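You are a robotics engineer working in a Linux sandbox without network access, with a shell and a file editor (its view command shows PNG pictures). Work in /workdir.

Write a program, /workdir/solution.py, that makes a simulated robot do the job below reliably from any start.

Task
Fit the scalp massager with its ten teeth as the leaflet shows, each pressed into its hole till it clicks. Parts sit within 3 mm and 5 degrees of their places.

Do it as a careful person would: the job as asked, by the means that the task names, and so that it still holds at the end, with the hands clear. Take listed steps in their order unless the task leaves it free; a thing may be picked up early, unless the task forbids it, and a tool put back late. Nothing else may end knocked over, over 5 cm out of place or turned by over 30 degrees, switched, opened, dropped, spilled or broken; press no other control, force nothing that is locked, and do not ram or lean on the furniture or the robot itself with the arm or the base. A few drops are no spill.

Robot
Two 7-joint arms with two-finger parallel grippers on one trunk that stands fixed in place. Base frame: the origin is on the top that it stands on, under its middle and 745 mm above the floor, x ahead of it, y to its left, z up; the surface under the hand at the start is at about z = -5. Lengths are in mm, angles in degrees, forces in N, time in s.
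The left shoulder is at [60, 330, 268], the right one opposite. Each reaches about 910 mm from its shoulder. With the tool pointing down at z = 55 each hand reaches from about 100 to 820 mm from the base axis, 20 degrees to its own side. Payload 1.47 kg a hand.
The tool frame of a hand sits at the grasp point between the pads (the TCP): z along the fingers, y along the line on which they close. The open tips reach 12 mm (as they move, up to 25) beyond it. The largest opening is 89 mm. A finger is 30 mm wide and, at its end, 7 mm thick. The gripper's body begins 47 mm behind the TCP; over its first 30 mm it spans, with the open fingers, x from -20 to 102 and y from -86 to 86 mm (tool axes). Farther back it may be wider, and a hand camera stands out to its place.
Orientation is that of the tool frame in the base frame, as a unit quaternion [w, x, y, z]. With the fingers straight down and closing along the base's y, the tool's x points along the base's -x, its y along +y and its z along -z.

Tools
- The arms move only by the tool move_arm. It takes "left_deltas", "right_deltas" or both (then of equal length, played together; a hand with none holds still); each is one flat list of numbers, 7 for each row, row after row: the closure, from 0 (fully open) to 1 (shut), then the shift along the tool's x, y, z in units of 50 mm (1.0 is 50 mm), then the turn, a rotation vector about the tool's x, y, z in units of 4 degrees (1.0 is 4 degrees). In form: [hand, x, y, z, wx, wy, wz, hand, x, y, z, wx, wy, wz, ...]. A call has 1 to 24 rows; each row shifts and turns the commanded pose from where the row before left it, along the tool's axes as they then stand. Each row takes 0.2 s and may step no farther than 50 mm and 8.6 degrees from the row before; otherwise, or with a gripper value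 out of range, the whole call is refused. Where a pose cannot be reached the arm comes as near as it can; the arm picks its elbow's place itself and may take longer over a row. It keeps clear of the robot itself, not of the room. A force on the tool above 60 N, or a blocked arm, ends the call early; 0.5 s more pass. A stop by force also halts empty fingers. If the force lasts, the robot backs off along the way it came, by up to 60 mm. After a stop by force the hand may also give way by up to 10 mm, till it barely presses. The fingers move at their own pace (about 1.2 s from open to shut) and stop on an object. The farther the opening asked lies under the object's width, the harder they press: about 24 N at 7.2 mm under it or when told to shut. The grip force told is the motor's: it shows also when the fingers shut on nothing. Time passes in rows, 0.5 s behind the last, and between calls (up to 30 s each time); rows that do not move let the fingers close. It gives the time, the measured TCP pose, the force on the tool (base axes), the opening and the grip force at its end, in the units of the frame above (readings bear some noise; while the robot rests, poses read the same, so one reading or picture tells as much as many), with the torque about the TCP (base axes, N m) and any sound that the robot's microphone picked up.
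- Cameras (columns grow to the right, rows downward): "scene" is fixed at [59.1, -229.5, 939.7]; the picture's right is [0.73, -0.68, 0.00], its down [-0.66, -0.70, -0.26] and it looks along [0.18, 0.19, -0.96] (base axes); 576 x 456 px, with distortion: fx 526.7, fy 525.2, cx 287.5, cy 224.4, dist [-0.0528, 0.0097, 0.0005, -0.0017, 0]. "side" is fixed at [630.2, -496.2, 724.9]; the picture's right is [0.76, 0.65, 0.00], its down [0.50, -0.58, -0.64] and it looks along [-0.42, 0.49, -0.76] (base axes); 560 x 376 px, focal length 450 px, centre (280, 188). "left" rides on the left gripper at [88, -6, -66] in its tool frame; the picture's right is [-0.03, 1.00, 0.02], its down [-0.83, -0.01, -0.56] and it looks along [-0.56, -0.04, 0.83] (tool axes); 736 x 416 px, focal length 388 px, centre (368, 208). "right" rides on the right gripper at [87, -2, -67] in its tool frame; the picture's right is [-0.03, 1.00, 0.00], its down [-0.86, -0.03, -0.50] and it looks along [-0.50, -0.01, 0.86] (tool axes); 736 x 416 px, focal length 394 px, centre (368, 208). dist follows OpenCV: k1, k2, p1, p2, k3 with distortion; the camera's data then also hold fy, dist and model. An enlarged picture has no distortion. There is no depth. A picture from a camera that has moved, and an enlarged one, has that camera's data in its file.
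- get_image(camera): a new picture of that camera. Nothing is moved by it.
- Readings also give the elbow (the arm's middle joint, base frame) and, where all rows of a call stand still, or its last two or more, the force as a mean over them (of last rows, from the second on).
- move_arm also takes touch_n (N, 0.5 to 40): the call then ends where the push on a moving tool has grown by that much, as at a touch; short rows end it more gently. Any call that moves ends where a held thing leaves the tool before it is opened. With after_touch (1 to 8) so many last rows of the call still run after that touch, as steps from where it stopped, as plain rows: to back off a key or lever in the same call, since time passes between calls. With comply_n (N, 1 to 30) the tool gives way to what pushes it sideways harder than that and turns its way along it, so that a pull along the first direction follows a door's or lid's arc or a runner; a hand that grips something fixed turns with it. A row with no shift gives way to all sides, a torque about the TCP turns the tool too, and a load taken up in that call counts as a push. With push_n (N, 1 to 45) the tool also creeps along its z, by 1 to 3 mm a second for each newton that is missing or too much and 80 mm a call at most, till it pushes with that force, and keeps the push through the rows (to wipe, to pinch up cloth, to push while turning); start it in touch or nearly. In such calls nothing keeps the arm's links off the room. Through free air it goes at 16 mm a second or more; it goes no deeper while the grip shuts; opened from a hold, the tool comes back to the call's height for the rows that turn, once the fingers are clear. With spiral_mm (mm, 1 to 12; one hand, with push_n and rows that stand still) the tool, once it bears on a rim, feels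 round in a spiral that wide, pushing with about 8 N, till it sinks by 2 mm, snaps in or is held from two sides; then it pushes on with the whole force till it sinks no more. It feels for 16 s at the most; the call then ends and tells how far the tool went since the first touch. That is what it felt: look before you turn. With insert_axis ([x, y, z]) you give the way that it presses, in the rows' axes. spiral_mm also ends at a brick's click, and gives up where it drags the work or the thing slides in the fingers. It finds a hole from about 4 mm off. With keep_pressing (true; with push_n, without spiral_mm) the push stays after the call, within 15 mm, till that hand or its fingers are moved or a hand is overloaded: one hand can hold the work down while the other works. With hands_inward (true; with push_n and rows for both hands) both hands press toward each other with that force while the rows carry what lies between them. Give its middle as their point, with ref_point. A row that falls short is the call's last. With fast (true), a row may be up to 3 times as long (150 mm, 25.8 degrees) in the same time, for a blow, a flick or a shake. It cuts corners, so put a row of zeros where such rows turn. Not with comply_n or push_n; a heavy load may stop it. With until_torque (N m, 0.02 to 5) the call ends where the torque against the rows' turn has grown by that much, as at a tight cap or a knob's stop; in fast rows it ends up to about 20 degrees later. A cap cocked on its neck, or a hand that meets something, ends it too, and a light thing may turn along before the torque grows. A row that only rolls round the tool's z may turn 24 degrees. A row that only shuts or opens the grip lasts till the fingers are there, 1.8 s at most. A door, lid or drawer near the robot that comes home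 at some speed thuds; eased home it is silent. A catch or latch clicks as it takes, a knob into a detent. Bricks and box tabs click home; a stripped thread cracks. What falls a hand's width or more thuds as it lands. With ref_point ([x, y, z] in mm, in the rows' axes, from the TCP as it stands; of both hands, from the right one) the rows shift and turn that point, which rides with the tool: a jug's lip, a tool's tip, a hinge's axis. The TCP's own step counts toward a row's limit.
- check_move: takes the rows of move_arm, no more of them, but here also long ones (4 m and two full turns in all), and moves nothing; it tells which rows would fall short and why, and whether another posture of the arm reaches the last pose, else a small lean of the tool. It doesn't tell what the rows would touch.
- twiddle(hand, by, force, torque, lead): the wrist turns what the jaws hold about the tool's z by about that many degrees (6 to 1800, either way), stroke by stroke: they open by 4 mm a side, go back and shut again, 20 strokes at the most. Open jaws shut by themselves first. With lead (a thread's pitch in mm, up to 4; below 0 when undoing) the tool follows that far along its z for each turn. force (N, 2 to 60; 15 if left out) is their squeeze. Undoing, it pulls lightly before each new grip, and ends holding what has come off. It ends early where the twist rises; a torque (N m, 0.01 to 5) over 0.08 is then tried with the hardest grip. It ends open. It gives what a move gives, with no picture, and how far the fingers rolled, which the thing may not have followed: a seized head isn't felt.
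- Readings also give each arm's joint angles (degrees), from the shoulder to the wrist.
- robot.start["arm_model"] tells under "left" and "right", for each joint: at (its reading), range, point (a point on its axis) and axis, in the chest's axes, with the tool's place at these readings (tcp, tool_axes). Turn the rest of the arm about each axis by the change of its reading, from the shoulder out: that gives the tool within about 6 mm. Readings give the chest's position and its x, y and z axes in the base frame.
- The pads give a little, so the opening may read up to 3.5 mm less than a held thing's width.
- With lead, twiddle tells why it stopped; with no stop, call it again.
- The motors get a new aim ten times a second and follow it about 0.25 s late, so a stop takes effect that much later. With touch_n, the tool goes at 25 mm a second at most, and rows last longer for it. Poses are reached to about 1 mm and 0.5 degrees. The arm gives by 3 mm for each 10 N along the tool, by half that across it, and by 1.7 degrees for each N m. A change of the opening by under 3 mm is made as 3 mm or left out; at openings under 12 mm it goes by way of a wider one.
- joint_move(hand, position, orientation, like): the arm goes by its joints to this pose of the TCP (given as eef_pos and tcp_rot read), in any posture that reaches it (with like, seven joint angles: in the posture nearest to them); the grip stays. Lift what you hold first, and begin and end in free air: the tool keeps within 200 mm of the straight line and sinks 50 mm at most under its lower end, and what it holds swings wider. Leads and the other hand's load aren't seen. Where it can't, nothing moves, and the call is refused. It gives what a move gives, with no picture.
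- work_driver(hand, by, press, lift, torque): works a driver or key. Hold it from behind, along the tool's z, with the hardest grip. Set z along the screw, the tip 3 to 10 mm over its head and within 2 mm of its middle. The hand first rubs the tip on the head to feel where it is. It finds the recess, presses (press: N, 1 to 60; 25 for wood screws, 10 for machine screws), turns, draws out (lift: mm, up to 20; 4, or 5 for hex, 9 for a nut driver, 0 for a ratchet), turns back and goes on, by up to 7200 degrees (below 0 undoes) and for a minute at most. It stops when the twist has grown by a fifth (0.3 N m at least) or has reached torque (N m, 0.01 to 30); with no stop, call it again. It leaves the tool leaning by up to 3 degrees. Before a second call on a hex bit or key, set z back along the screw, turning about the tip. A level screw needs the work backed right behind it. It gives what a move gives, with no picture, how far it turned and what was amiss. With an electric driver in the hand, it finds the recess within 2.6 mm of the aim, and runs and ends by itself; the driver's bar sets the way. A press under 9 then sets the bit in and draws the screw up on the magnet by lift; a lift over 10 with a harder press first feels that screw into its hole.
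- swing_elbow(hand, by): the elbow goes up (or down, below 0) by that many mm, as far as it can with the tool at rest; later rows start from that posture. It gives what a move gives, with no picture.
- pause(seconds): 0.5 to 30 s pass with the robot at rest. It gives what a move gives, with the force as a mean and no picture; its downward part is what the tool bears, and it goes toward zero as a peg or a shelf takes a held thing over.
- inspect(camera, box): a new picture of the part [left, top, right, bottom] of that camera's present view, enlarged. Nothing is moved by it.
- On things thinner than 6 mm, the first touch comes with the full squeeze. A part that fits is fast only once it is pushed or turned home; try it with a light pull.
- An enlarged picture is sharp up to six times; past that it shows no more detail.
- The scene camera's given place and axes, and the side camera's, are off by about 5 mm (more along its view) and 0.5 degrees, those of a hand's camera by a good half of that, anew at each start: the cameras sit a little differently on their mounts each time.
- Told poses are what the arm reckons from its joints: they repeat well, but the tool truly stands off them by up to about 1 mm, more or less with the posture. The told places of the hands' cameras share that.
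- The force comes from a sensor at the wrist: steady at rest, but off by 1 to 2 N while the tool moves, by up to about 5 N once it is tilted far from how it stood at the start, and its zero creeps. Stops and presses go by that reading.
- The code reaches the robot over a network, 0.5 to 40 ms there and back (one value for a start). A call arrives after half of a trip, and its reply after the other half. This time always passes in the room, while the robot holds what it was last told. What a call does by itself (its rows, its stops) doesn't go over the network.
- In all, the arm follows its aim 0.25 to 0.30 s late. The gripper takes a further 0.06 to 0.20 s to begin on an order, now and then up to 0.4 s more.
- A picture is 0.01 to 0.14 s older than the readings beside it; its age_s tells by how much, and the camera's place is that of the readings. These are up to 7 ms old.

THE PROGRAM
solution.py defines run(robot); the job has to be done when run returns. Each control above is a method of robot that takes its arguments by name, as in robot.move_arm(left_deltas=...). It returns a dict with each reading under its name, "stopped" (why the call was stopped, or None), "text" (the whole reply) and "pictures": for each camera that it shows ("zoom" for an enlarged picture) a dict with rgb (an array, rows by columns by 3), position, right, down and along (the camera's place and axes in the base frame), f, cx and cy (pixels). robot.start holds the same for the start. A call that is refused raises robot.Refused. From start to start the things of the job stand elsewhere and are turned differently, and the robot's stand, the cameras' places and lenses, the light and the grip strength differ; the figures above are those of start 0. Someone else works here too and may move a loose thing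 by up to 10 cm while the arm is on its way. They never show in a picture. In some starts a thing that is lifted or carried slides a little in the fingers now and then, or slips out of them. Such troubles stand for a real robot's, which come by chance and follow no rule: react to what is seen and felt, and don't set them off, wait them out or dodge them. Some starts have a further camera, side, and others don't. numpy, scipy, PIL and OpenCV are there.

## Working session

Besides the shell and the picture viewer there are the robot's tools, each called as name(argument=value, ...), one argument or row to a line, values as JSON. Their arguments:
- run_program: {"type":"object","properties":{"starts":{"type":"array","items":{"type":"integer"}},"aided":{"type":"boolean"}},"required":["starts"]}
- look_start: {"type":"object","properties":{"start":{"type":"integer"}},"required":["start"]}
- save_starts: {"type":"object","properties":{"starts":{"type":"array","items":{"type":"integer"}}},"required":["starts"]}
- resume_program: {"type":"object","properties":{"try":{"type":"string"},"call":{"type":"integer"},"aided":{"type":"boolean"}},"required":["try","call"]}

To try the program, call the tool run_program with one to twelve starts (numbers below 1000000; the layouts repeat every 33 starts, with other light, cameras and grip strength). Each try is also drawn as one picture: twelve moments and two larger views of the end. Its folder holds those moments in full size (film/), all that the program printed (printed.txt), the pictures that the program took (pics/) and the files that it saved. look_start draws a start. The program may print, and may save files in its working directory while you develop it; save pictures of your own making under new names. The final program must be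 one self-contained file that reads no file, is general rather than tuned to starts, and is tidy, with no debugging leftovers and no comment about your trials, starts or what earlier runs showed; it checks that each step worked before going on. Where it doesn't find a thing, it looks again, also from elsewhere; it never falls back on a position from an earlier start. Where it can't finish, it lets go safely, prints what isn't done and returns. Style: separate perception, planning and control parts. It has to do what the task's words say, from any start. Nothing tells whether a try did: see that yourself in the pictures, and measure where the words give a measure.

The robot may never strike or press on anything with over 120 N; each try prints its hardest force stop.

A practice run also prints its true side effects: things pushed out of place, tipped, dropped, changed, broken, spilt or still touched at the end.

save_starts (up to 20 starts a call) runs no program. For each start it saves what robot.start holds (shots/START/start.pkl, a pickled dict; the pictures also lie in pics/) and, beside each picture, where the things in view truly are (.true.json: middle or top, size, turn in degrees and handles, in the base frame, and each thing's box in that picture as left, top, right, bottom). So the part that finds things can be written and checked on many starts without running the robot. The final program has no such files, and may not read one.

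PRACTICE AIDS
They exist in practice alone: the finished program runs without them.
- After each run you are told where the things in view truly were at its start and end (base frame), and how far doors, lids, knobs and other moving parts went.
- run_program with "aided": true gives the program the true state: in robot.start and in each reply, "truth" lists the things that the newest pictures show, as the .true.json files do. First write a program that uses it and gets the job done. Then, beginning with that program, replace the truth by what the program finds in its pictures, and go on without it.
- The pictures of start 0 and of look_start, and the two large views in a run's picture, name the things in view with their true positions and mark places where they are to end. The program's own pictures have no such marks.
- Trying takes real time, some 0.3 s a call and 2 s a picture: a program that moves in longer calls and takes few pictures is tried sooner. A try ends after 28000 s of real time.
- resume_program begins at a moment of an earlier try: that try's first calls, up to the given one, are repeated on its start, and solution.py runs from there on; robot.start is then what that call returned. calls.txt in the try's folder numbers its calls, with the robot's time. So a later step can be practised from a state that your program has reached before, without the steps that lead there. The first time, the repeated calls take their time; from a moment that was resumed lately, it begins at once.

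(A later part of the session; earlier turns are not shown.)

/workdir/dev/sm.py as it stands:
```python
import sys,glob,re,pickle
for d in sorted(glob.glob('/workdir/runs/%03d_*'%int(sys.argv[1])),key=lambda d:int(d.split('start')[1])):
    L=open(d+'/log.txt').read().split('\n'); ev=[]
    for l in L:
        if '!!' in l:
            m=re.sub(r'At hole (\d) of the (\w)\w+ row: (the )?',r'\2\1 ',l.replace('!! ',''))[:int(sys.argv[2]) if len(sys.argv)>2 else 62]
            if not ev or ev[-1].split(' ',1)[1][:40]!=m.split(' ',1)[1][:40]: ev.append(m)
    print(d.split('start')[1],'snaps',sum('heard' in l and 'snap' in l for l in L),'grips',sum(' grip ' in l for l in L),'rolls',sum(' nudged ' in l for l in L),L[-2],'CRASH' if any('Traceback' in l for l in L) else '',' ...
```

```bash
cd /workdir && python3 dev/sm.py 25; ls; wc -l src/*.py; cat dev/lg.sh; cat dev/build.sh
```

```text
35 snaps 10 grips 15 rolls 0 #588 real 805.1 cpu 84.6  | #49 f3 left arm was stopped on its way (the held thing left th | #49 f3 tooth slipped out of the fingers. | #177 f2 tooth slipped out of the fingers. | #288 n2 tooth slipped out of the fingers. | #440 f5 left arm was stopped on its way (the held thing left t | #440 f5 tooth slipped out of the fingers. | #493 n1 tooth slipped out of the fingers.
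37 snaps 10 grips 16 rolls 5 #837 real 1443.7 cpu 256.5  | #91 f3 left arm was stopped on its way (the held thing left th | #91 f3 tooth slipped out of the fingers. | #156 n3 loose tooth is not where it was. | #349 n2 tooth slipped out of the fingers. | #351 n2 right arm was stopped on its way (stopped in row 3 (ri | #386 n2 tooth slipped out of the fingers. | #403 n2 fingers did not get the loose tooth.
39 snaps 10 grips 15 rolls 0 #541 real 725.1 cpu 70.1  | #103 n3 right arm was stopped on its way (the held thing left  | #103 n3 tooth slipped out of the fingers. | #170 f2 left arm was stopped on its way (the held thing left t | #170 f2 tooth slipped out of the fingers. | #279 n2 right arm was stopped on its way (the held thing left  | #281 n2 right arm was stopped on its way (stopped in row 3 (ri | #281 n2 tooth slipped out of the fingers.
41 snaps 5 grips 9 rolls 0 #762 real 923.6 cpu 160.7  | #81 f3 tooth slipped out of the fingers. | #199 f2 left arm was stopped on its way (the held thing left t | #199 f2 tooth slipped out of the fingers. | #309 n2 left arm was stopped on its way (the held thing left t | #309 n2 tooth slipped out of the fingers. | #546 n4 no medium tooth is in reach. | #762 Giving up: hole 4 of the near row could not be fitted.
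45 snaps 10 grips 14 rolls 2 #671 real 1077.8 cpu 158.1  | #210 f2 right arm was stopped on its way (the held thing left  | #210 f2 tooth slipped out of the fingers. | #212 f2 right arm was stopped on its way (stopped in row 3 (ri | #403 f1 left arm fell short of its goal. | #411 f1 left arm was stopped on its way (stopped in row 3 (lef | #423 f1 tooth has swung in the fingers. | #470 f1 peg did not find its hole.
47 snaps 6 grips 12 rolls 2 #756 real 1002.2 cpu 147.5 CRASH | #113 f3 right arm was stopped on its way (stopped in row 3 (ri | #156 f3 tooth slipped out of the fingers. | #360 f4 left arm was stopped on its way (the held thing left t | #360 f4 tooth slipped out of the fingers. | #503 n4 tooth slipped out of the fingers. | #756 Not done: long tooth in hole 1 of the far row; long tooth
50 snaps 1 grips 6 rolls 0 #532 real 625.2 cpu 128.3  | #255 n3 no short tooth is in reach. | #289 n3 right arm was stopped on its way (stopped in row 3 (ri | #289 n3 tooth slipped out of the fingers. | #350 n3 no short tooth is in reach. | #530 Giving up: hole 3 of the near row could not be fitted. | #532 Not done: short tooth in hole 3 of the near row; medium t
58 snaps 10 grips 17 rolls 6 #795 real 1351.7 cpu 220.1  | #48 f3 tooth slipped out of the fingers. | #50 f3 right arm was stopped on its way (stopped in row 3 (rig | #265 f2 right arm was stopped on its way (the held thing left  | #265 f2 tooth slipped out of the fingers. | #288 f2 fingers did not get the loose tooth. | #471 n2 right arm was stopped on its way (the held thing left  | #471 n2 tooth slipped out of the fingers.
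dev
pics
runs
shots
solution.py
src
start0
    30 src/00_head.py
   117 src/05_geometry.py
   200 src/10_models.py
   190 src/20_view.py
   162 src/30_find.py
   207 src/40_measure.py
   113 src/45_stray.py
   674 src/50_plan.py
   196 src/60_rig.py
   798 src/70_job.py
  2687 total
grep -v "fingers\|  F \|guess\|candidate" /workdir/runs/$(printf %03d $1)_start$2/log.txt | awk -F'[# ]' "\$2>=$3 && \$2<=$4" | sed 's/hand would fall short: row [0-9, ]*//; s/the arm would meet//' | cut -c1-${5:-140}
cd /workdir; cat src/[0-9]*.py dev/tail.py | sed "s/DROPS_HERE/${1:-0}/" > dev/sol.py; cp dev/sol.py solution.py
```

```bash
cd /workdir && cat src/70_job.py
```

```text
# ======================================================================
# Control: moving about and looking round
# ======================================================================

@dataclass
class Load:
    """A tooth in a hand: the pick that took it, and how it sits now in the tool frame."""
    pick: Pick
    held: Tooth
    width: float


class Workplace:
    """Moves the hands safely and keeps the scene up to date."""

    def __init__(self, robot):
        self.rig = Rig(robot)
        chest = np.array(robot.start["chest position"], float)
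        self.arms = {hand: Arm(hand, robot.start["arm_model"][hand], chest) for hand in HANDS}
        self.scene = Scene(plates=[Frame(arm.shoulder * [1, 1, 0]) for arm in self.arms.values()])
        self.planner = Planner(self.arms, self.scene)
        self.load = None
        self.option = None      # the one that is being carried out
        self.mishaps = []
        self.trails = {}        # the route that each hand took last
        self.last_seen = None

    def held(self, hand):
        return self.load.held if self.load and self.load.pick.hand == hand else None

    def carried(self):
        """The tooth in the hand, if any, in the base frame."""
        if self.load is None:
            return []
        held = self.load.held
        return [Tooth(held.kind, self.rig.tool(self.load.pick.hand).carry(held.frame))]

    # ---- moving about

    def body(self, hand):
        """An arm as it stands, as spheres."""
        return self.arms[hand].balls(self.rig.joints(hand)[None], self.rig.opening(hand))

    def keeps_apart(self, hand, sweep):
        """Whether an arm can make this sweep without coming too near the other one."""
        other = self.body(HANDS[hand == "left"])
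        return hands_gap(sweep, other) > min(15, hands_gap(self.body(hand), other) - 5)

    def travel(self, hand, goal, sink=0.0, right_of_way=True):
        """Go to a pose if a clear route leads there and the arm can sink on from it."""
        rig, arm = self.rig, self.arms[hand]
        routes = self.planner.routes(hand, rig.pose(hand), rig.joints(hand), goal,
                                     rig.opening(hand), self.held(hand))
        for index, path in zip(range(3), routes):
            descent = self.planner.skirting(raised(np.r_[goal[:3], path[-1, 3:]], np.linspace(0, -sink, 4)))
            postures = arm.solve(np.vstack([path[::3], descent]))[0]
            if postures[:, 3].max() > max(179, postures[0, 3] + 3):
                continue
            sweep = arm.balls(postures, rig.opening(hand))
            if right_of_way and index == 0:
                self.make_way(HANDS[hand == "left"], sweep)
            if not self.keeps_apart(hand, sweep): note("  arms", hand)
            if self.keeps_apart(hand, sweep) and rig.in_reach(hand, np.vstack([path, descent[-1]])):
                self.trails[hand] = path
                self.go_along(hand, path)
                if self.planner.posture_holds(hand, rig.joints(hand), descent) < len(descent):
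                    self.restore_posture(hand)
                return True
        return False

    def make_way(self, hand, sweep):
        """Park an arm if it stands where the other one is going."""
        rig, arm = self.rig, self.arms[hand]

        def nuisance(pose):
            return intrusion(arm.balls(arm.solve(pose[None])[0], rig.opening(hand)), sweep)[0]

        here = nuisance(rig.pose(hand))
        for place in self.in_turn(self.planner.parking(hand, rig.joints(hand), sweep), 4) if here > 1.6 else ():
            if nuisance(place.pose) < here - 0.6: note("park", hand, here, nuisance(place.pose), place.pose[:4])
            if nuisance(place.pose) < here - 0.6 and self.travel(hand, place.pose, right_of_way=False):
                break
        if intrusion(self.body(hand), sweep)[0] > max(1.6, nuisance(rig.pose(hand)) + 0.5):
            self.restore_posture(hand)

    def go_along(self, hand, path):
        """Follow a route, stopping to restore the arm's posture wherever it strays too far."""
        rig = self.rig
        while len(path) > 1:
            count = self.planner.posture_holds(hand, rig.joints(hand), path)
            if count < min(len(path), 12):
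                self.restore_posture(hand)
                count = max(self.planner.posture_holds(hand, rig.joints(hand), path), 6)
            rig.follow(hand, path[:count])
            path = path[count - 1:]

    def restore_posture(self, hand):
        """Bring the elbow back up: exactly in free air, else as far as it swings by itself."""
        rig, arm, opening = self.rig, self.arms[hand], self.rig.opening(hand)
        planned, reached = arm.solve(rig.pose(hand)[None])
        postures = np.linspace(rig.joints(hand), planned[0], 12)
        elbows = arm.skeleton(postures)[:, 8]
        if not reached[0] or np.abs(postures[-1] - postures[0]).max() < 4:
            return
        t0, p0 = rig.reading["time"], rig.pose(hand)  # note(
        if (abs(postures[-1, 6] - postures[0, 6]) < 180 and self.planner.passable(hand, postures)
                and self.planner.clearance(arm.poses(postures), opening, self.held(hand)).min() > 8
                and self.keeps_apart(hand, arm.balls(postures, opening))):
            with suppress(Setback):
                rig.take_posture(hand, planned[0])
                note("posture", hand, (postures[-1] - postures[0])[0], np.linalg.norm(arm.poses(postures)[:, :3] - p0[:3], axis=1).max(), np.abs(rig.joints(hand) - planned).max(), (rig.pose(hand) - p0)[:3], rig.reading["time"] - t0)
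                return
        if elbows[-1, 2] > elbows[0, 2] + 6:
            rig.raise_elbow(hand, elbows[-1, 2] - elbows[0, 2])
            note("elbow", hand, (postures[-1] - postures[0])[0], np.abs(rig.joints(hand) - planned).max())

    def edge_to(self, hand, goal):
        """Go straight to a pose near by, among the things."""
        start = self.rig.pose(hand)
        start[3] = goal[3] + wrap(start[3] - goal[3])
        path = np.vstack([start, self.planner.skirting(line_of_poses(start, goal, 5, 1)[1:])])
        clear = self.planner.clearance(path, self.rig.opening(hand))
        if clear.min() < min(clear[0], 0) - 1:
            raise Setback(f"something is in the {hand} hand's way")
        self.rig.follow(hand, path, gently=True)

    def back_out(self, hand):
        """Retrace the end of a hand's last route, out of a nook from which no new one leads."""
        rig, start = self.rig, self.rig.pose(hand)
        back = self.trails.pop(hand)[:-20:-1]
        start[3] = back[0, 3] + wrap(start[3] - back[0, 3])
        path = np.vstack([line_of_poses(start, back[0], 5, 1), back[1:]])
        clear = self.planner.clearance(path, rig.opening(hand), self.held(hand))
        path = path[:np.argmax(np.append(clear < min(clear[0] - 0.5, 3), True))]
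        arm = self.arms[hand]
        if (len(path) > 1 and np.linalg.norm(back[0, :3] - start[:3]) < 60
                and self.keeps_apart(hand, arm.balls(arm.solve(path)[0], rig.opening(hand)))):
            note("back out", hand, path[-1] - start)
            rig.follow(hand, path, gently=True)

    def edge_over(self, hand, pose):
        """Go to where the hand can sink straight down to a pose."""
        high = raised(pose, 24)
        self.edge_to(hand, high if np.allclose(self.planner.skirting(high), high) else raised(pose, 6))

    def rise(self, hand, height, spacing=10.0):
        pose = self.rig.pose(hand)
        self.rig.shift(hand, (self.planner.skirting(raised(pose, height)) - pose)[:3], spacing)

    def in_turn(self, options, count):
        """The cheapest options, shunning those like the ones that were tried or went wrong."""
        costs = np.array([option.cost for option in options])
        for mishap in self.mishaps if options else ():
            costs += 1.5 * resemblance(options, mishap)
        for _ in range(min(count, len(options))):
            best = int(np.argmin(costs))
            yield options[best]
            costs += 1.5 * resemblance(options, options[best])
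            costs[best] = np.inf

    def reach(self, options, hover=0.0):
        """Bring a hand above the best option that can be reached; gives it, or None."""
        rig = self.rig
        for option in self.in_turn(options, 10):
            hand, goal = option.hand, raised(option.pose, hover)
            note("option", type(option).__name__, hand, option.cost, option.pose, option.opening, getattr(option, "pinch", ""), getattr(option, "upright", ""))
            if option.opening is not None and option.opening < rig.opening(hand):
                rig.set_opening(hand, option.opening)
            self.mishaps.append(option)
            self.option = None
            if self.travel(hand, goal, hover):
                self.option = self.mishaps.pop()
                if option.opening is not None:
                    rig.set_opening(hand, option.opening)
                return option
        for hand in {option.hand for option in options} & set(self.trails):
            self.back_out(hand)
            return self.reach(options, hover)
        return None

    def aim(self, point, distance, slant, hands=HANDS, unlike=()):
        """Bring a hand's camera to bear on a point; gives the hand, or None."""
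        rig = self.rig
        hands = [self.load.pick.hand] if self.load else hands
        option = self.reach([option for hand in hands for option in self.planner.viewpoints(
            hand, rig.joints(hand), rig.mounts[hand], point, distance, slant, self.held(hand), unlike)])
        return option and option.hand

    def overview(self, point, distance=330):
        """A hand and its whole picture from above a point; both None if out of reach."""
        hand = self.aim(np.r_[point[:2], self.scene.table], distance, 8)
        if hand is None:
            return None, None
        if not self.held(hand):
            self.rig.set_opening(hand, FULL_OPENING)
        return hand, self.rig.picture(hand)

    def fixed_views(self):
        return [self.rig.picture(camera) for camera in self.rig.lenses if camera not in HANDS]

    # ---- the first look

    def survey(self):
        """Find the massager, the leaflet, the racks and the loose teeth."""
        rig, scene = self.rig, self.scene
        views = {camera: rig.view(camera, picture, True)
                 for camera, picture in rig.robot.start["pictures"].items()}
        for attempt in range(4):
            score, frame = max((spot_massager(view, scene, (320, 0), 640, 5)
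                                for view in views.values()), key=lambda found: found[0])
            scene.massager = Massager(frame)
            scene.work = Frame.flat(*frame.origin, frame.yaw if frame.yaw < 0 else frame.yaw - 180)
            figures, scene.leaflet = spot_leaflet(list(views.values()), scene)
            note("first", score, frame.origin, figures)
            if score > 0.45 and figures > 0.4:
                break
            self.step_aside(attempt)
            views = {camera: rig.picture(camera) for camera in views}
        else:
            raise Setback("the massager and its leaflet are not in sight")
        self.persist(lambda: self.find_massager(measure=True))
        self.persist(self.find_racks)
        if len(scene.racks) == 2:
            left, right = sorted((rack.frame.origin for rack in scene.racks), key=lambda at: -at[1])
            scene.work = Frame.flat(*scene.massager.frame.origin, bearing(right - left))

    def persist(self, step, attempts=4):
        """Try a step again after setbacks; the last setback is passed on."""
        for _ in range(attempts - 1):
            try:
                return step()
            except Setback as setback:
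                print(f"Trying again: {setback}.")
        return step()

    def step_aside(self, attempt):
        """Draw both hands back high over the table, to see past them and from elsewhere."""
        for hand, arm in self.arms.items():
            start = self.rig.pose(hand)
            high = raised(start, max(370 - start[2], 0))
            swing = arm.side * (20 if attempt % 2 else -20)
            there = arm.shoulder + 280 * heading(arm.azimuth(start) + swing)
            back = np.r_[there[:2], high[2], high[3] + swing, high[4:]]
            path = np.vstack([line_of_poses(start, high, 10, 3), line_of_poses(high, back, 10, 3)])
            if self.rig.in_reach(hand, path):
                self.rig.follow(hand, path)

    # ---- the massager

    def find_massager(self, measure=False):
        """Find the massager from above; measure also takes its height and size."""
        scene, massager = self.scene, self.scene.massager
        last = massager.frame
        for offset in ((-15, 0, 0), (-90, 60, 0), (60, -60, 0)):
            hand, view = self.overview(last.out(offset), 270)
            if view is None:
                continue
            _, massager.frame = spot_massager(view, scene, last.origin, 300, 2.5)
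            free = freedoms(3 * LEVEL, [2 * UP], 0.04 * measure)
            fit = fit_holder([view], massager, free, self.carried(), starts=400)
            note("massager", fit.frame.origin, fit.frame.yaw, fit.frame.scale, fit.parts)
            massager.frame = fit.frame
            if fit.support > 0.4 and (not measure or self.measure_massager(hand)):
                scene.mat = spot_mat(view, scene)
                return
        massager.frame = last
        raise Setback("the massager was not found")

    def measure_massager(self, hand):
        """Take the table's height and the size of all parts from two close views."""
        scene, massager = self.scene, self.scene.massager
        head, views = massager.frame.out([-46, 0, 0]), []
        for _ in range(2):
            if self.aim(head, 180, 20, [hand], [view.camera.origin for view in views]) is None:
                return False
            views.append(self.rig.close_up(hand, massager.corners()[0], 8))
        free = freedoms(2 * LEVEL, [0.7 * UP], 0.02)
        massager.frame = fit_holder(views[:1], massager, free, starts=400).frame
        along_sight = np.r_[0.03 * (massager.frame.origin - views[0].camera.origin), 0, 0, 0, 0.03]
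        fit = fit_holder(views, massager, np.vstack([0.25 * free, along_sight]), starts=400)
        note("measured", fit.frame.origin, fit.frame.yaw, fit.frame.scale, fit.parts)
        if min(fit.parts[1::2]) < 0.25:
            return False
        massager.frame, scene.scale = fit.frame, fit.frame.scale
        scene.table = fit.frame.origin[2] - (MASSAGER_HEIGHT + MAT_HEIGHT) * scene.scale
        return True

    def sight_holder(self, hand, holder, hole, slack=2.0):
        """Measure a holder round one hole from where the hand is; False if it is not there."""
        points = np.vstack([holder.mouth(hole), holder.seated(hole, "short").below_top(0)])
        view = self.rig.close_up(hand, points, 24)
        if view is None:
            return False
        others = self.carried() + self.scene.loose
< truncated lines 295-494 >

    def advance(self, kind, hole):
        """Bring a tooth one move nearer to standing in its hole."""
        massager = self.scene.massager
        self.check_load()
        if self.load is None:
            self.search(kind, hole)
            if hole not in massager.filled:
                self.take(kind, hole)
        load = self.load
        if load and not (load.held.kind == kind and load.pick.upright and self.stand_in(massager, hole)):
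            self.put_aside(hole)

    # ---- taking a tooth

    def take(self, kind, hole):
        """Take a tooth of that kind, or else make room for taking one."""
        scene = self.scene
        placing = partial(self.planner.insertion_cost, holder=scene.massager, hole=hole)
        racked = [tooth for rack in scene.racks for tooth in rack.teeth() if tooth.kind == kind]
        option = self.reach(self.loose_options(kind, placing), 38)
        if option is None and racked:
            option = self.reach(self.planner.standing_picks(racked, placing), 38)
        if option is None:
            note("stuck", dump(scene))
            raise Setback(f"no {kind} tooth is in reach")
        if isinstance(option, Nudge):
            self.nudge(option)
        elif isinstance(option, Drag):
            self.drag(option)
        elif option.tooth in scene.loose:
            self.take_loose(option)
        else:
            rack, slot = self.grip_in_rack(option)
            del rack.filled[slot]
            self.lift()

    def loose_options(self, kind, placing):
        """Picks of the loose teeth of a kind; if those are poor, ways to make room too."""
        planner, teeth = self.planner, [tooth for tooth in self.scene.loose if tooth.kind == kind]
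        options = [pick for tooth in teeth for pick in (
            planner.standing_picks([tooth], placing) if tooth.erect else planner.lying_picks(tooth, placing))]
        for remedy, poor in [(planner.nudges, 2.5), *[(planner.drags, 6.0)] * self.may_drag, (planner.clearings, 12.0)]:
            if min([np.inf] + [option.cost for option in options]) + len(self.mishaps) > REGRASP_COST + poor:
                options += [option for tooth in teeth if tooth.flat for option in remedy(tooth)]
        return options

    def grip_in_rack(self, pick):
        """Grip a tooth that stands in a rack; gives the rack and the slot."""
        rig, hand = self.rig, pick.hand
        rack, slot = next((rack, slot) for rack in self.scene.racks for slot in rack.filled
                          if np.allclose(rack.seated(slot).middle, pick.tooth.middle))
        if self.sight_holder(hand, rack, slot):
            tooth = rack.seated(slot)
            pick.pose = pick.pose + np.r_[tooth.middle - pick.tooth.middle, 0, 0, 0]
            pick.tooth = tooth
            self.edge_to(hand, raised(pick.pose, 22))
            blocked = rig.lower(hand, pick.pose, 2 * TOUCH_FORCE, 4)
            if not blocked and self.grip(pick, 2 * TOOTH_RADIUS * self.scene.scale):
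                return rack, slot
            rig.shift(hand, 36 * UP)
        self.refind(rack)
        raise Setback("the tooth in the rack is not where it was")

    def drag(self, drag):
        """Draw a rack aside by one of its teeth; once only, so that it stays near its place."""
        rig, hand = self.rig, drag.hand
        rack, slot = self.grip_in_rack(drag)
        self.load, self.may_drag = None, False
        rig.shift(hand, drag.stroke, 2.5, touch_n=8)
        rack.frame = Frame((rig.pose(hand) - drag.pose)[:3] * [1, 1, 0]).carry(rack.frame)
        note("dragged", (rig.pose(hand) - drag.pose)[:3], rig.force(hand))
        rig.set_opening(hand, drag.opening)
        rig.shift(hand, 38 * UP)
        if not self.sight_holder(hand, rack, slot, 5):
            self.refind(rack)

    def sight_loose(self, option):
        """Measure a loose tooth from near by, and move the option's pose along with it."""
        scene, old = self.scene, option.tooth
        scene.loose.remove(old)
        self.last_seen = old.middle
        view = self.rig.close_up(option.hand, old.balls()[:, :3], 14)
        fit = view and (fit_lying_tooth(view, old, 2.0, scene.teeth()) if old.flat
                        else fit_stray_tooth(view, scene, old, 1.5))
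        note("lying", fit and (Tooth(old.kind, fit.frame).middle, bearing(fit.frame.axis), fit.support, fit.count))
        if not fit or fit.support < 0.5:
            raise Setback("the loose tooth is not where it was")
        option.tooth = Tooth(old.kind, fit.frame)
        if fit.frame.axis @ old.frame.axis < 0.95:
            scene.loose.append(option.tooth)
            raise Setback("the loose tooth points another way")
        turn = rotation(UP * old.flat * wrap(bearing(fit.frame.axis) - bearing(old.frame.axis)))
        option.pose = pose_of(Frame(option.tooth.middle, turn).carry(Frame(-old.middle)).carry(
            frame_of(option.pose)))

    def touch_down(self, hand, pose):
        """Sink onto what should be met at a pose; gives how far above it the hand stopped."""
        self.edge_over(hand, pose)
        self.rig.lower(hand, raised(pose, 4), 2 * TOUCH_FORCE, 3)
        self.rig.feel_down(hand, raised(pose, -4.5), pose[2] + 1, TOUCH_FORCE, 0.6)
        note("touch", self.rig.pose(hand)[2] - pose[2], self.rig.force(hand))
        return self.rig.pose(hand)[2] - pose[2]

    def nudge(self, nudge):
        """Roll or shove a lying tooth along with the shut finger tips."""
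        self.sight_loose(nudge)
        rig, hand, tooth = self.rig, nudge.hand, nudge.tooth
        if abs(self.touch_down(hand, nudge.pose)) < HEIGHT_DOUBT:
            rig.shift(hand, nudge.lift * UP)
            rig.shift(hand, nudge.stroke, 3, touch_n=8)
            note("nudged", nudge.lift, (rig.pose(hand) - nudge.pose)[:3], nudge.stroke, rig.force(hand))
        else:
            self.mishaps.append(nudge)
        middle = tooth.middle + nudge.follows * (rig.pose(hand) - nudge.pose)[:3]
        rig.shift(hand, 8 * UP)
        rig.shift(hand, (nudge.pose - rig.pose(hand))[:3] * [1, 1, 0])
        self.rise(hand, 32)
        self.confirm_loose_tooth(hand, self.scene.lying(tooth.kind, middle, bearing(tooth.frame.axis)))

    def take_loose(self, pick):
        """Take a loose tooth; if it lies flat, the fingers first feel for the ground."""
        rig, hand = self.rig, pick.hand
        self.sight_loose(pick)
        endwise = abs(pick.held.frame.axis[1]) > 0.7
        width = pick.tooth.length if endwise else 2 * TOOTH_RADIUS * self.scene.scale
        if pick.tooth.flat:
            arrived = self.touch_down(hand, pick.pose) < HEIGHT_DOUBT
            growth = max(tip_reach(width) - tip_reach(pick.opening), 0)
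            rig.shift(hand, (1.0 - growth * rig.tool(hand).axis[2]) * UP)
        else:
            self.edge_over(hand, pick.pose)
            rig.lower(hand, pick.pose, 2 * TOUCH_FORCE, 2)
            arrived = rig.pose(hand)[2] - pick.pose[2] < HEIGHT_DOUBT
        if arrived and self.grip(pick, width):
            self.lift()
            return
        self.rise(hand, 40)
        raise Setback("the fingers did not get the loose tooth")

    def grip(self, pick, width):
        """Shut the fingers; they open again unless they hold something of that width."""
        rig, hand = self.rig, pick.hand
        rig.set_opening(hand, 0)
        note("grip", rig.opening(hand), width, rig.force(hand), (rig.pose(hand) - pick.pose)[:3])
        if abs(rig.opening(hand) + PAD_GIVE - width) > 2.5:
            rig.set_opening(hand, pick.opening)
            return False
        pick.pose = rig.pose(hand)
        self.load = Load(pick, pick.held, rig.opening(hand))
        return True

    def lift(self):
        self.rise(self.load.pick.hand, 24, 6)
        self.check_load()

    def check_load(self):
        """Make sure that the tooth is still between the fingers."""
        if self.load and self.rig.opening(self.load.pick.hand) < 0.6 * self.load.width:
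            self.last_seen, self.load = self.carried()[0].middle, None
            raise Setback("the tooth slipped out of the fingers")

    def measure_load(self):
        """See how the tooth sits in the fingers now."""
        self.check_load()
        load, hand = self.load, self.load.pick.hand
        view = self.rig.close_up(hand, self.carried()[0].balls()[:, :3], 11)
        fit = fit_held_tooth(view, load.held, load.pick.pinch)
        frame = view.tool.relative(fit.frame)
        note("held", frame.origin, frame.origin - load.held.frame.origin, turn_between(load.held.frame.axis, frame.axis), fit.support, fit.count)
        if fit.support > 0.62:
            swing = np.linalg.norm(turn_between(load.held.frame.axis, frame.axis))
            load.held = Tooth(load.held.kind, frame)
            if swing > 6:
                raise Setback("the tooth has swung in the fingers")

    # ---- putting it down

    def stand_in(self, holder, hole):
        """Stand the held tooth in a hole and let go; False if no pose allows it."""
        rig, hand = self.rig, self.load.pick.hand
        tallest = max([0] + [TOOTH_LENGTH[kind] - PEG_LENGTH for kind in holder.filled.values()])
        option = self.reach(self.planner.options(
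            hand, rig.joints(hand), *self.planner.insertions(self.load.held, holder, hole)),
            (tallest + FREE_DEPTH) * self.scene.scale + 22)
        if option is None:
            return False

        def above(height):
            return upright_poses(self.load.held, holder.mouth(hole) + height * UP, option.pose[3])[0]

        clicks, peg = rig.clicks, PEG_LENGTH * self.scene.scale
        self.measure_load()
        self.expect_holder(hand, holder, hole)
        for aside in np.vstack([np.zeros((2, 3)), 1.4 * heading([0, 180, 90, 270])]):
            self.edge_to(hand, above(13))
            self.measure_load()
            self.expect_holder(hand, holder, hole)
            mouth = above(0) + np.r_[aside, 0, 0, 0]
            self.edge_to(hand, raised(mouth, 3))
            rig.feel_down(hand, raised(mouth, -peg - 4), mouth[2] - 5.5, TOUCH_FORCE + 1)
            depth = mouth[2] - rig.pose(hand)[2]
            note("depth", depth, (rig.pose(hand) - mouth)[:2])
            self.check_load()
            if 4.5 < depth < peg + 2.5:
                rig.set_opening(hand, RELEASE_OPENING)
                holder.filled[hole], self.load = self.load.held.kind, None
                if holder is self.scene.massager and rig.clicks > clicks:
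                    self.clicked.add(hole)
                rig.shift(hand, 40 * UP)
                return True
            rig.shift(hand, (depth + 4) * UP)
        self.load.pick.upright = False
        raise Setback("the peg did not find its hole")

    def put_aside(self, hole):
        """Stand the held tooth in a rack, away from loose teeth, or else lay it on the table."""
        slots = [(rack, slot) for rack in self.scene.racks for slot in rack.holes if slot not in rack.filled
                 and all(np.linalg.norm(tooth.middle - rack.mouth(slot)) > ELBOW_ROOM for tooth in self.scene.loose)]
        if not (self.load.pick.upright and any(self.stand_in(*slot) for slot in slots)):
            self.lay_down(hole)

    def lay_down(self, hole):
        """Lay the held tooth on the table, where it can be taken at a slant."""
        rig, load, hand = self.rig, self.load, self.load.pick.hand
        lean = rotation(-load.pick.pose[3] * UP) @ np.r_[load.pick.pose[4:], 0]
        axis = rotation(lean) @ FINGERS_DOWN @ load.held.frame.axis
        opening = load.width + 12
        for share in (1.0, 0.8, 0.6, 0.3, 0.0):
            levelled = lean + share * turn_between(axis, heading(bearing(axis + [0.3, 0, 0] * axis[2:])))
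            option = self.reach(self.planner.resting_places(
                hand, rig.joints(hand), load.held, levelled, opening, self.scene.massager, hole), 25)
            if option:
                break
        else:
            raise Setback("there is no place to lay the tooth down")
        self.check_load()
        rig.lower(hand, raised(option.pose, 8), TOUCH_FORCE + 1, 3)
        rig.feel_down(hand, raised(option.pose, -4), option.pose[2] + 2, TOUCH_FORCE, 0.7)
        rig.shift(hand, 0.6 * UP)
        tooth = self.carried()[0]
        rig.set_opening(hand, opening)
        self.load = None
        self.rise(hand, 40)
        self.confirm_loose_tooth(hand, self.scene.lying(tooth.kind, tooth.middle, bearing(tooth.frame.axis)))
        self.last_seen = tooth.middle

    # ---- pressing it home

    def press(self, hole):
        """Press on a standing tooth with the shut finger tips until it clicks."""
        rig, massager = self.rig, self.scene.massager
        tooth = massager.seated(hole)
        option = self.reach([option for hand in HANDS
                             for option in self.planner.presses(hand, rig.joints(hand), tooth)], 28)
        if option is None:
            if hole in self.clicked:
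                return
            raise Setback("the tooth's top is out of reach")
        hand = option.hand
        self.expect_holder(hand, massager, hole)
        top = option.pose + np.r_[massager.seated(hole).middle - tooth.middle, 0, 0, 0]
        self.edge_to(hand, raised(top, 12))
        rest, clicks = rig.force(hand), rig.clicks
        touched = rig.feel_down(hand, raised(top, -4), top[2] + 5, TOUCH_FORCE)
        note("top", touched, (rig.pose(hand) - top)[:3])
        found = touched and rig.pose(hand)[2] - top[2] < 6
        if found:
            self.push(hand, top, rest, clicks, CHECK_FORCE if hole in self.clicked else PRESS_FORCE)
            self.pressed.append(hole)
        rig.shift(hand, 28 * UP)
        if not found:
            del massager.filled[hole]
            self.refind(massager)
            raise Setback("the tooth does not stand in its hole")
        if rig.clicks > clicks:
            self.clicked.add(hole)
        elif hole not in self.clicked and self.pressed.count(hole) < 3:
            raise Setback("the tooth did not click")

    def push(self, hand, top, rest, clicks, full):
        """Push down in steps, against the arm's sideways give, until a click or the full force."""
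        rig, pushed = self.rig, np.zeros(3)
        for _ in range(24):
            force = rig.force(hand) - rest
            note("  F", force, rig.pose(hand)[:3] - top[:3], rig.clicks - clicks)
            if rig.clicks > clicks or force[2] > full - 3 or rig.pose(hand)[2] < top[2] - 6:
                break
            depth = min(2.5, 0.3 * (full - force[2]))
            drift = rig.pose(hand)[:2] - top[:2] - 0.15 * force[:2]
            step = np.r_[pushed[:2] * depth / (4 - pushed[2]) - 0.6 * drift, -depth]
            rig.shift(hand, step)
            pushed += step
        rig.shift(hand, -pushed, 4)


def run(robot):
    job = Job(robot)
    try:
        job.work()
    except Setback as setback:
        print(f"Giving up: {setback}.")
    finally:
        job.finish()
```

```bash
cd /workdir && sed -n 290,497p src/70_job.py
```

```text
        points = np.vstack([holder.mouth(hole), holder.seated(hole, "short").below_top(0)])
        view = self.rig.close_up(hand, points, 24)
        if view is None:
            return False
        others = self.carried() + self.scene.loose
        turn = pivots(Tooth("short", holder.frame), holder.mouth(hole), [0.5 * slack * UP])
        fit = fit_holder([view], holder, np.vstack([freedoms([*slack * LEVEL, 0.6 * UP]), turn]), others)
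        note("sight", hole, fit.frame.out(holder.holes[hole]), fit.frame.out(holder.holes[hole]) - holder.mouth(hole), fit.parts, fit.count)
        if fit.support < 0.42 or fit.count < 40:
            return False
        holder.frame = fit.frame
        return True

    def expect_holder(self, hand, holder, hole):
        if not self.sight_holder(hand, holder, hole):
            self.refind(holder)
            raise Setback("the hole is not where it was")

    # ---- racks and loose teeth

    def find_racks(self):
        """Look for racks until two are known: where the fixed cameras hint, then beside the mat."""
        scene, work = self.scene, self.scene.massager.frame
        hints = [frame.origin for view in self.fixed_views()
                 for frame in spot_racks(view, scene, work.origin, 400, 4)]
        hints += list(work.out([(x, y, 0) for y in (0, 100, -100) for x in (-210, 210)]))
        for hint in hints:
            if len(scene.racks) < 2 and not self.near_rack(hint, 130):
                self.find_rack(hint)

    def near_rack(self, point, distance):
        return any(np.linalg.norm((rack.frame.origin - point)[:2]) < distance for rack in self.scene.racks)

    def find_rack(self, hint):
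        scene = self.scene
        hand = self.aim(hint, 260, 28)
        if hand is None:
            return
        if not self.held(hand):
            self.rig.set_opening(hand, FULL_OPENING)
        for frame in spot_racks(self.rig.picture(hand), scene, hint, 240, 2):
            if len(scene.racks) < 2 and not self.near_rack(frame.origin, 70):
                view = self.rig.close_up(hand, frame.out(corners(((-65, -40, -19), (65, 40, 30)))), 10)
                rack = view and identify_rack(view, frame, scene, self.carried())
                scene.racks += [rack] if rack else []

    def missing(self, kind):
        """How many teeth of a kind are not accounted for."""
        needed = sum(len(holes) for step_kind, holes in LEAFLET_STEPS if step_kind == kind)
        return needed - sum(tooth.kind == kind for tooth in self.scene.teeth() + self.carried())

    def search(self, kind, hole):
        """Look ever farther round for any teeth of a kind that are not accounted for."""
        scene = self.scene
        racks = sorted(scene.racks, key=lambda rack: len(rack.filled))
        holders = [rack.frame.origin for rack in racks] + [scene.massager.mouth(hole)]
        recent = [] if self.last_seen is None else [self.last_seen]
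        table = sorted(scene.work.out(np.column_stack(grid(np.arange(-420, 421, 140), (-150, 80), [0]))),
                       key=lambda place: np.linalg.norm(place - (recent + holders)[0]))
        for places in (recent, holders, table):
            self.find_loose_teeth(kind, places)
            for place in places if places is not table else ():
                if self.missing(kind) > 0:
                    self.find_stray_tooth(kind, place, hole)
        if self.missing(kind) > 0: raise SystemExit("DEV missing " + kind)  # note(

    def look_round(self, point, distance):
        """Aim a camera at a point from three sides in turn; yields the hand each time."""
        places = []
        for _ in range(3):
            hand = self.aim(point, distance, 28, unlike=places)
            if hand:
                self.rig.set_opening(hand, FULL_OPENING)
                places.append(self.rig.camera(hand).origin)
                yield hand

    def find_stray_tooth(self, kind, place, hole):
        """Look for a tooth that stands, leans or has dropped into a hole."""
        rig, scene = self.rig, self.scene
        centre = np.r_[place[:2], scene.table + 25]
        views = [rig.picture(hand) for hand in self.look_round(centre, 230)]
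        note("stray", kind, centre, dump(scene))
        rough = views and locate_stray_tooth(views, scene, spot_stray_teeth(views, scene, centre, kind), 0.4)
        note("  rough", rough and (rough.middle, bearing(rough.frame.axis), rough.frame.axis[2]))
        if not rough:
            return
        views = [rig.close_up(hand, rough.balls()[:, :3], 16) for hand in self.look_round(rough.middle, 190)]
        tooth = locate_stray_tooth(list(filter(None, views)), scene,
                                   variants(scene, kind, rough.middle, rough.frame.axis), 0.52)
        note("  found", tooth and (tooth.middle, bearing(tooth.frame.axis), tooth.frame.axis[2]))
        if tooth is None or self.is_known(tooth):
            return
        seats = [(rack, slot) for rack in scene.racks for slot in rack.holes] + [(scene.massager, hole)]
        for holder, seat in seats:
            if seat not in holder.filled and np.linalg.norm(holder.seated(seat, kind).middle - tooth.middle) < 4.5:
                holder.filled[seat] = kind
                return
        lying = scene.lying(kind, tooth.middle, bearing(tooth.frame.axis))
        scene.loose.append(lying if tooth.flat and np.linalg.norm(lying.middle - tooth.middle) < 3 else tooth)

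    def is_known(self, tooth):
        return any(np.linalg.norm(other.middle - tooth.middle) < 8 for other in self.scene.teeth())

    def find_loose_teeth(self, kind, places):
        """Look down on one place after another for teeth that lie flat, until none is missing."""
        for place in places:
            hand, view = self.overview(place) if self.missing(kind) > 0 else (None, None)
            for guess in spot_loose_teeth(view, self.scene, place, kind) if view else ():
                if self.missing(kind) > 0:
                    self.confirm_loose_tooth(hand, guess)

    def confirm_loose_tooth(self, hand, guess):
        if self.is_known(guess):
            return
        view = self.rig.close_up(hand, guess.balls()[:, :3], 18)
        fit = view and fit_lying_tooth(view, guess, 2.5, self.scene.teeth())
        if fit and fit.support > 0.62 and fit.count > 80:
            self.scene.loose.append(Tooth(guess.kind, fit.frame))
        note("confirm", fit and (Tooth(guess.kind, fit.frame).middle, bearing(fit.frame.axis), fit.support, fit.count))

    def refind(self, holder):
        """Look again for a holder that is not where or as it was."""
        if holder is self.scene.massager:
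            self.find_massager()
            return
        self.scene.racks.remove(holder)
        self.find_rack(holder.frame.origin)
        if len(self.scene.racks) < 2:
            self.find_racks()


# ======================================================================
# Control: the job
# ======================================================================

TOUCH_FORCE = 2.5
PRESS_FORCE = 52.0
CHECK_FORCE = 18.0
HEIGHT_DOUBT = 3.8
MOVES_PER_TOOTH = 24
SETBACKS_PER_TOOTH = 10


def hole_name(hole):
    return f"hole {hole[1]} of the {hole[0]} row"


class Job(Workplace):
    """Takes the teeth one by one, stands each in its hole and presses it home."""

    def __init__(self, robot):
        super().__init__(robot)
        self.clicked = set()
        self.pressed = []
        self.may_drag = True

    def work(self):
        """Follow the leaflet; a tooth that cannot be fitted ends the work, to keep the order."""
        self.survey()
        for kind, holes in LEAFLET_STEPS:
            for hole in holes:
                self.fit(kind, hole)

    def fit(self, kind, hole):
        """Fit one hole, trying again after setbacks."""
        setbacks = 0
        for _ in range(MOVES_PER_TOOTH):
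            try:
                if hole not in self.scene.massager.filled:
                    self.advance(kind, hole)
                if hole in self.scene.massager.filled:
                    self.press(hole)
                    self.mishaps.clear()
                    return
            except Setback as setback:
                print(f"At {hole_name(hole)}: {setback}.")
                self.mishaps += [self.option] if self.option else []
                setbacks += 1
                if setbacks == SETBACKS_PER_TOOTH:
                    break
        raise Setback(f"{hole_name(hole)} could not be fitted")

    def finish(self):
        """Put down what is still held, take the hands away and tell what is left undone."""
        for step in (self.let_go, *(partial(self.withdraw, hand) for hand in HANDS)):
            try:
                self.persist(step, 2)
            except Setback as setback:
                print(f"While clearing up: {setback}.")
        undone = [f"{kind} tooth in {hole_name(hole)}" for kind, holes in LEAFLET_STEPS
                  for hole in holes if hole not in self.clicked]
        print("Not done: " + "; ".join(undone) if undone else "All ten teeth have clicked home.")

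    def let_go(self):
        self.check_load()
        if self.load:
            self.put_aside(next(hole for hole in Massager.holes if hole not in self.scene.massager.filled))

    def withdraw(self, hand):
        """Take a hand up and away from the work."""
        pose = self.rig.pose(hand)
        if self.scene.leaflet and pose[2] < 180:
            work = np.array([[*self.scene.massager.frame.origin, 50]])
            if not self.travel(hand, raised(pose, 200 - pose[2])):
                self.reach(self.planner.parking(hand, self.rig.joints(hand), work))

    def advance(self, kind, hole):
        """Bring a tooth one move nearer to standing in its hole."""
```

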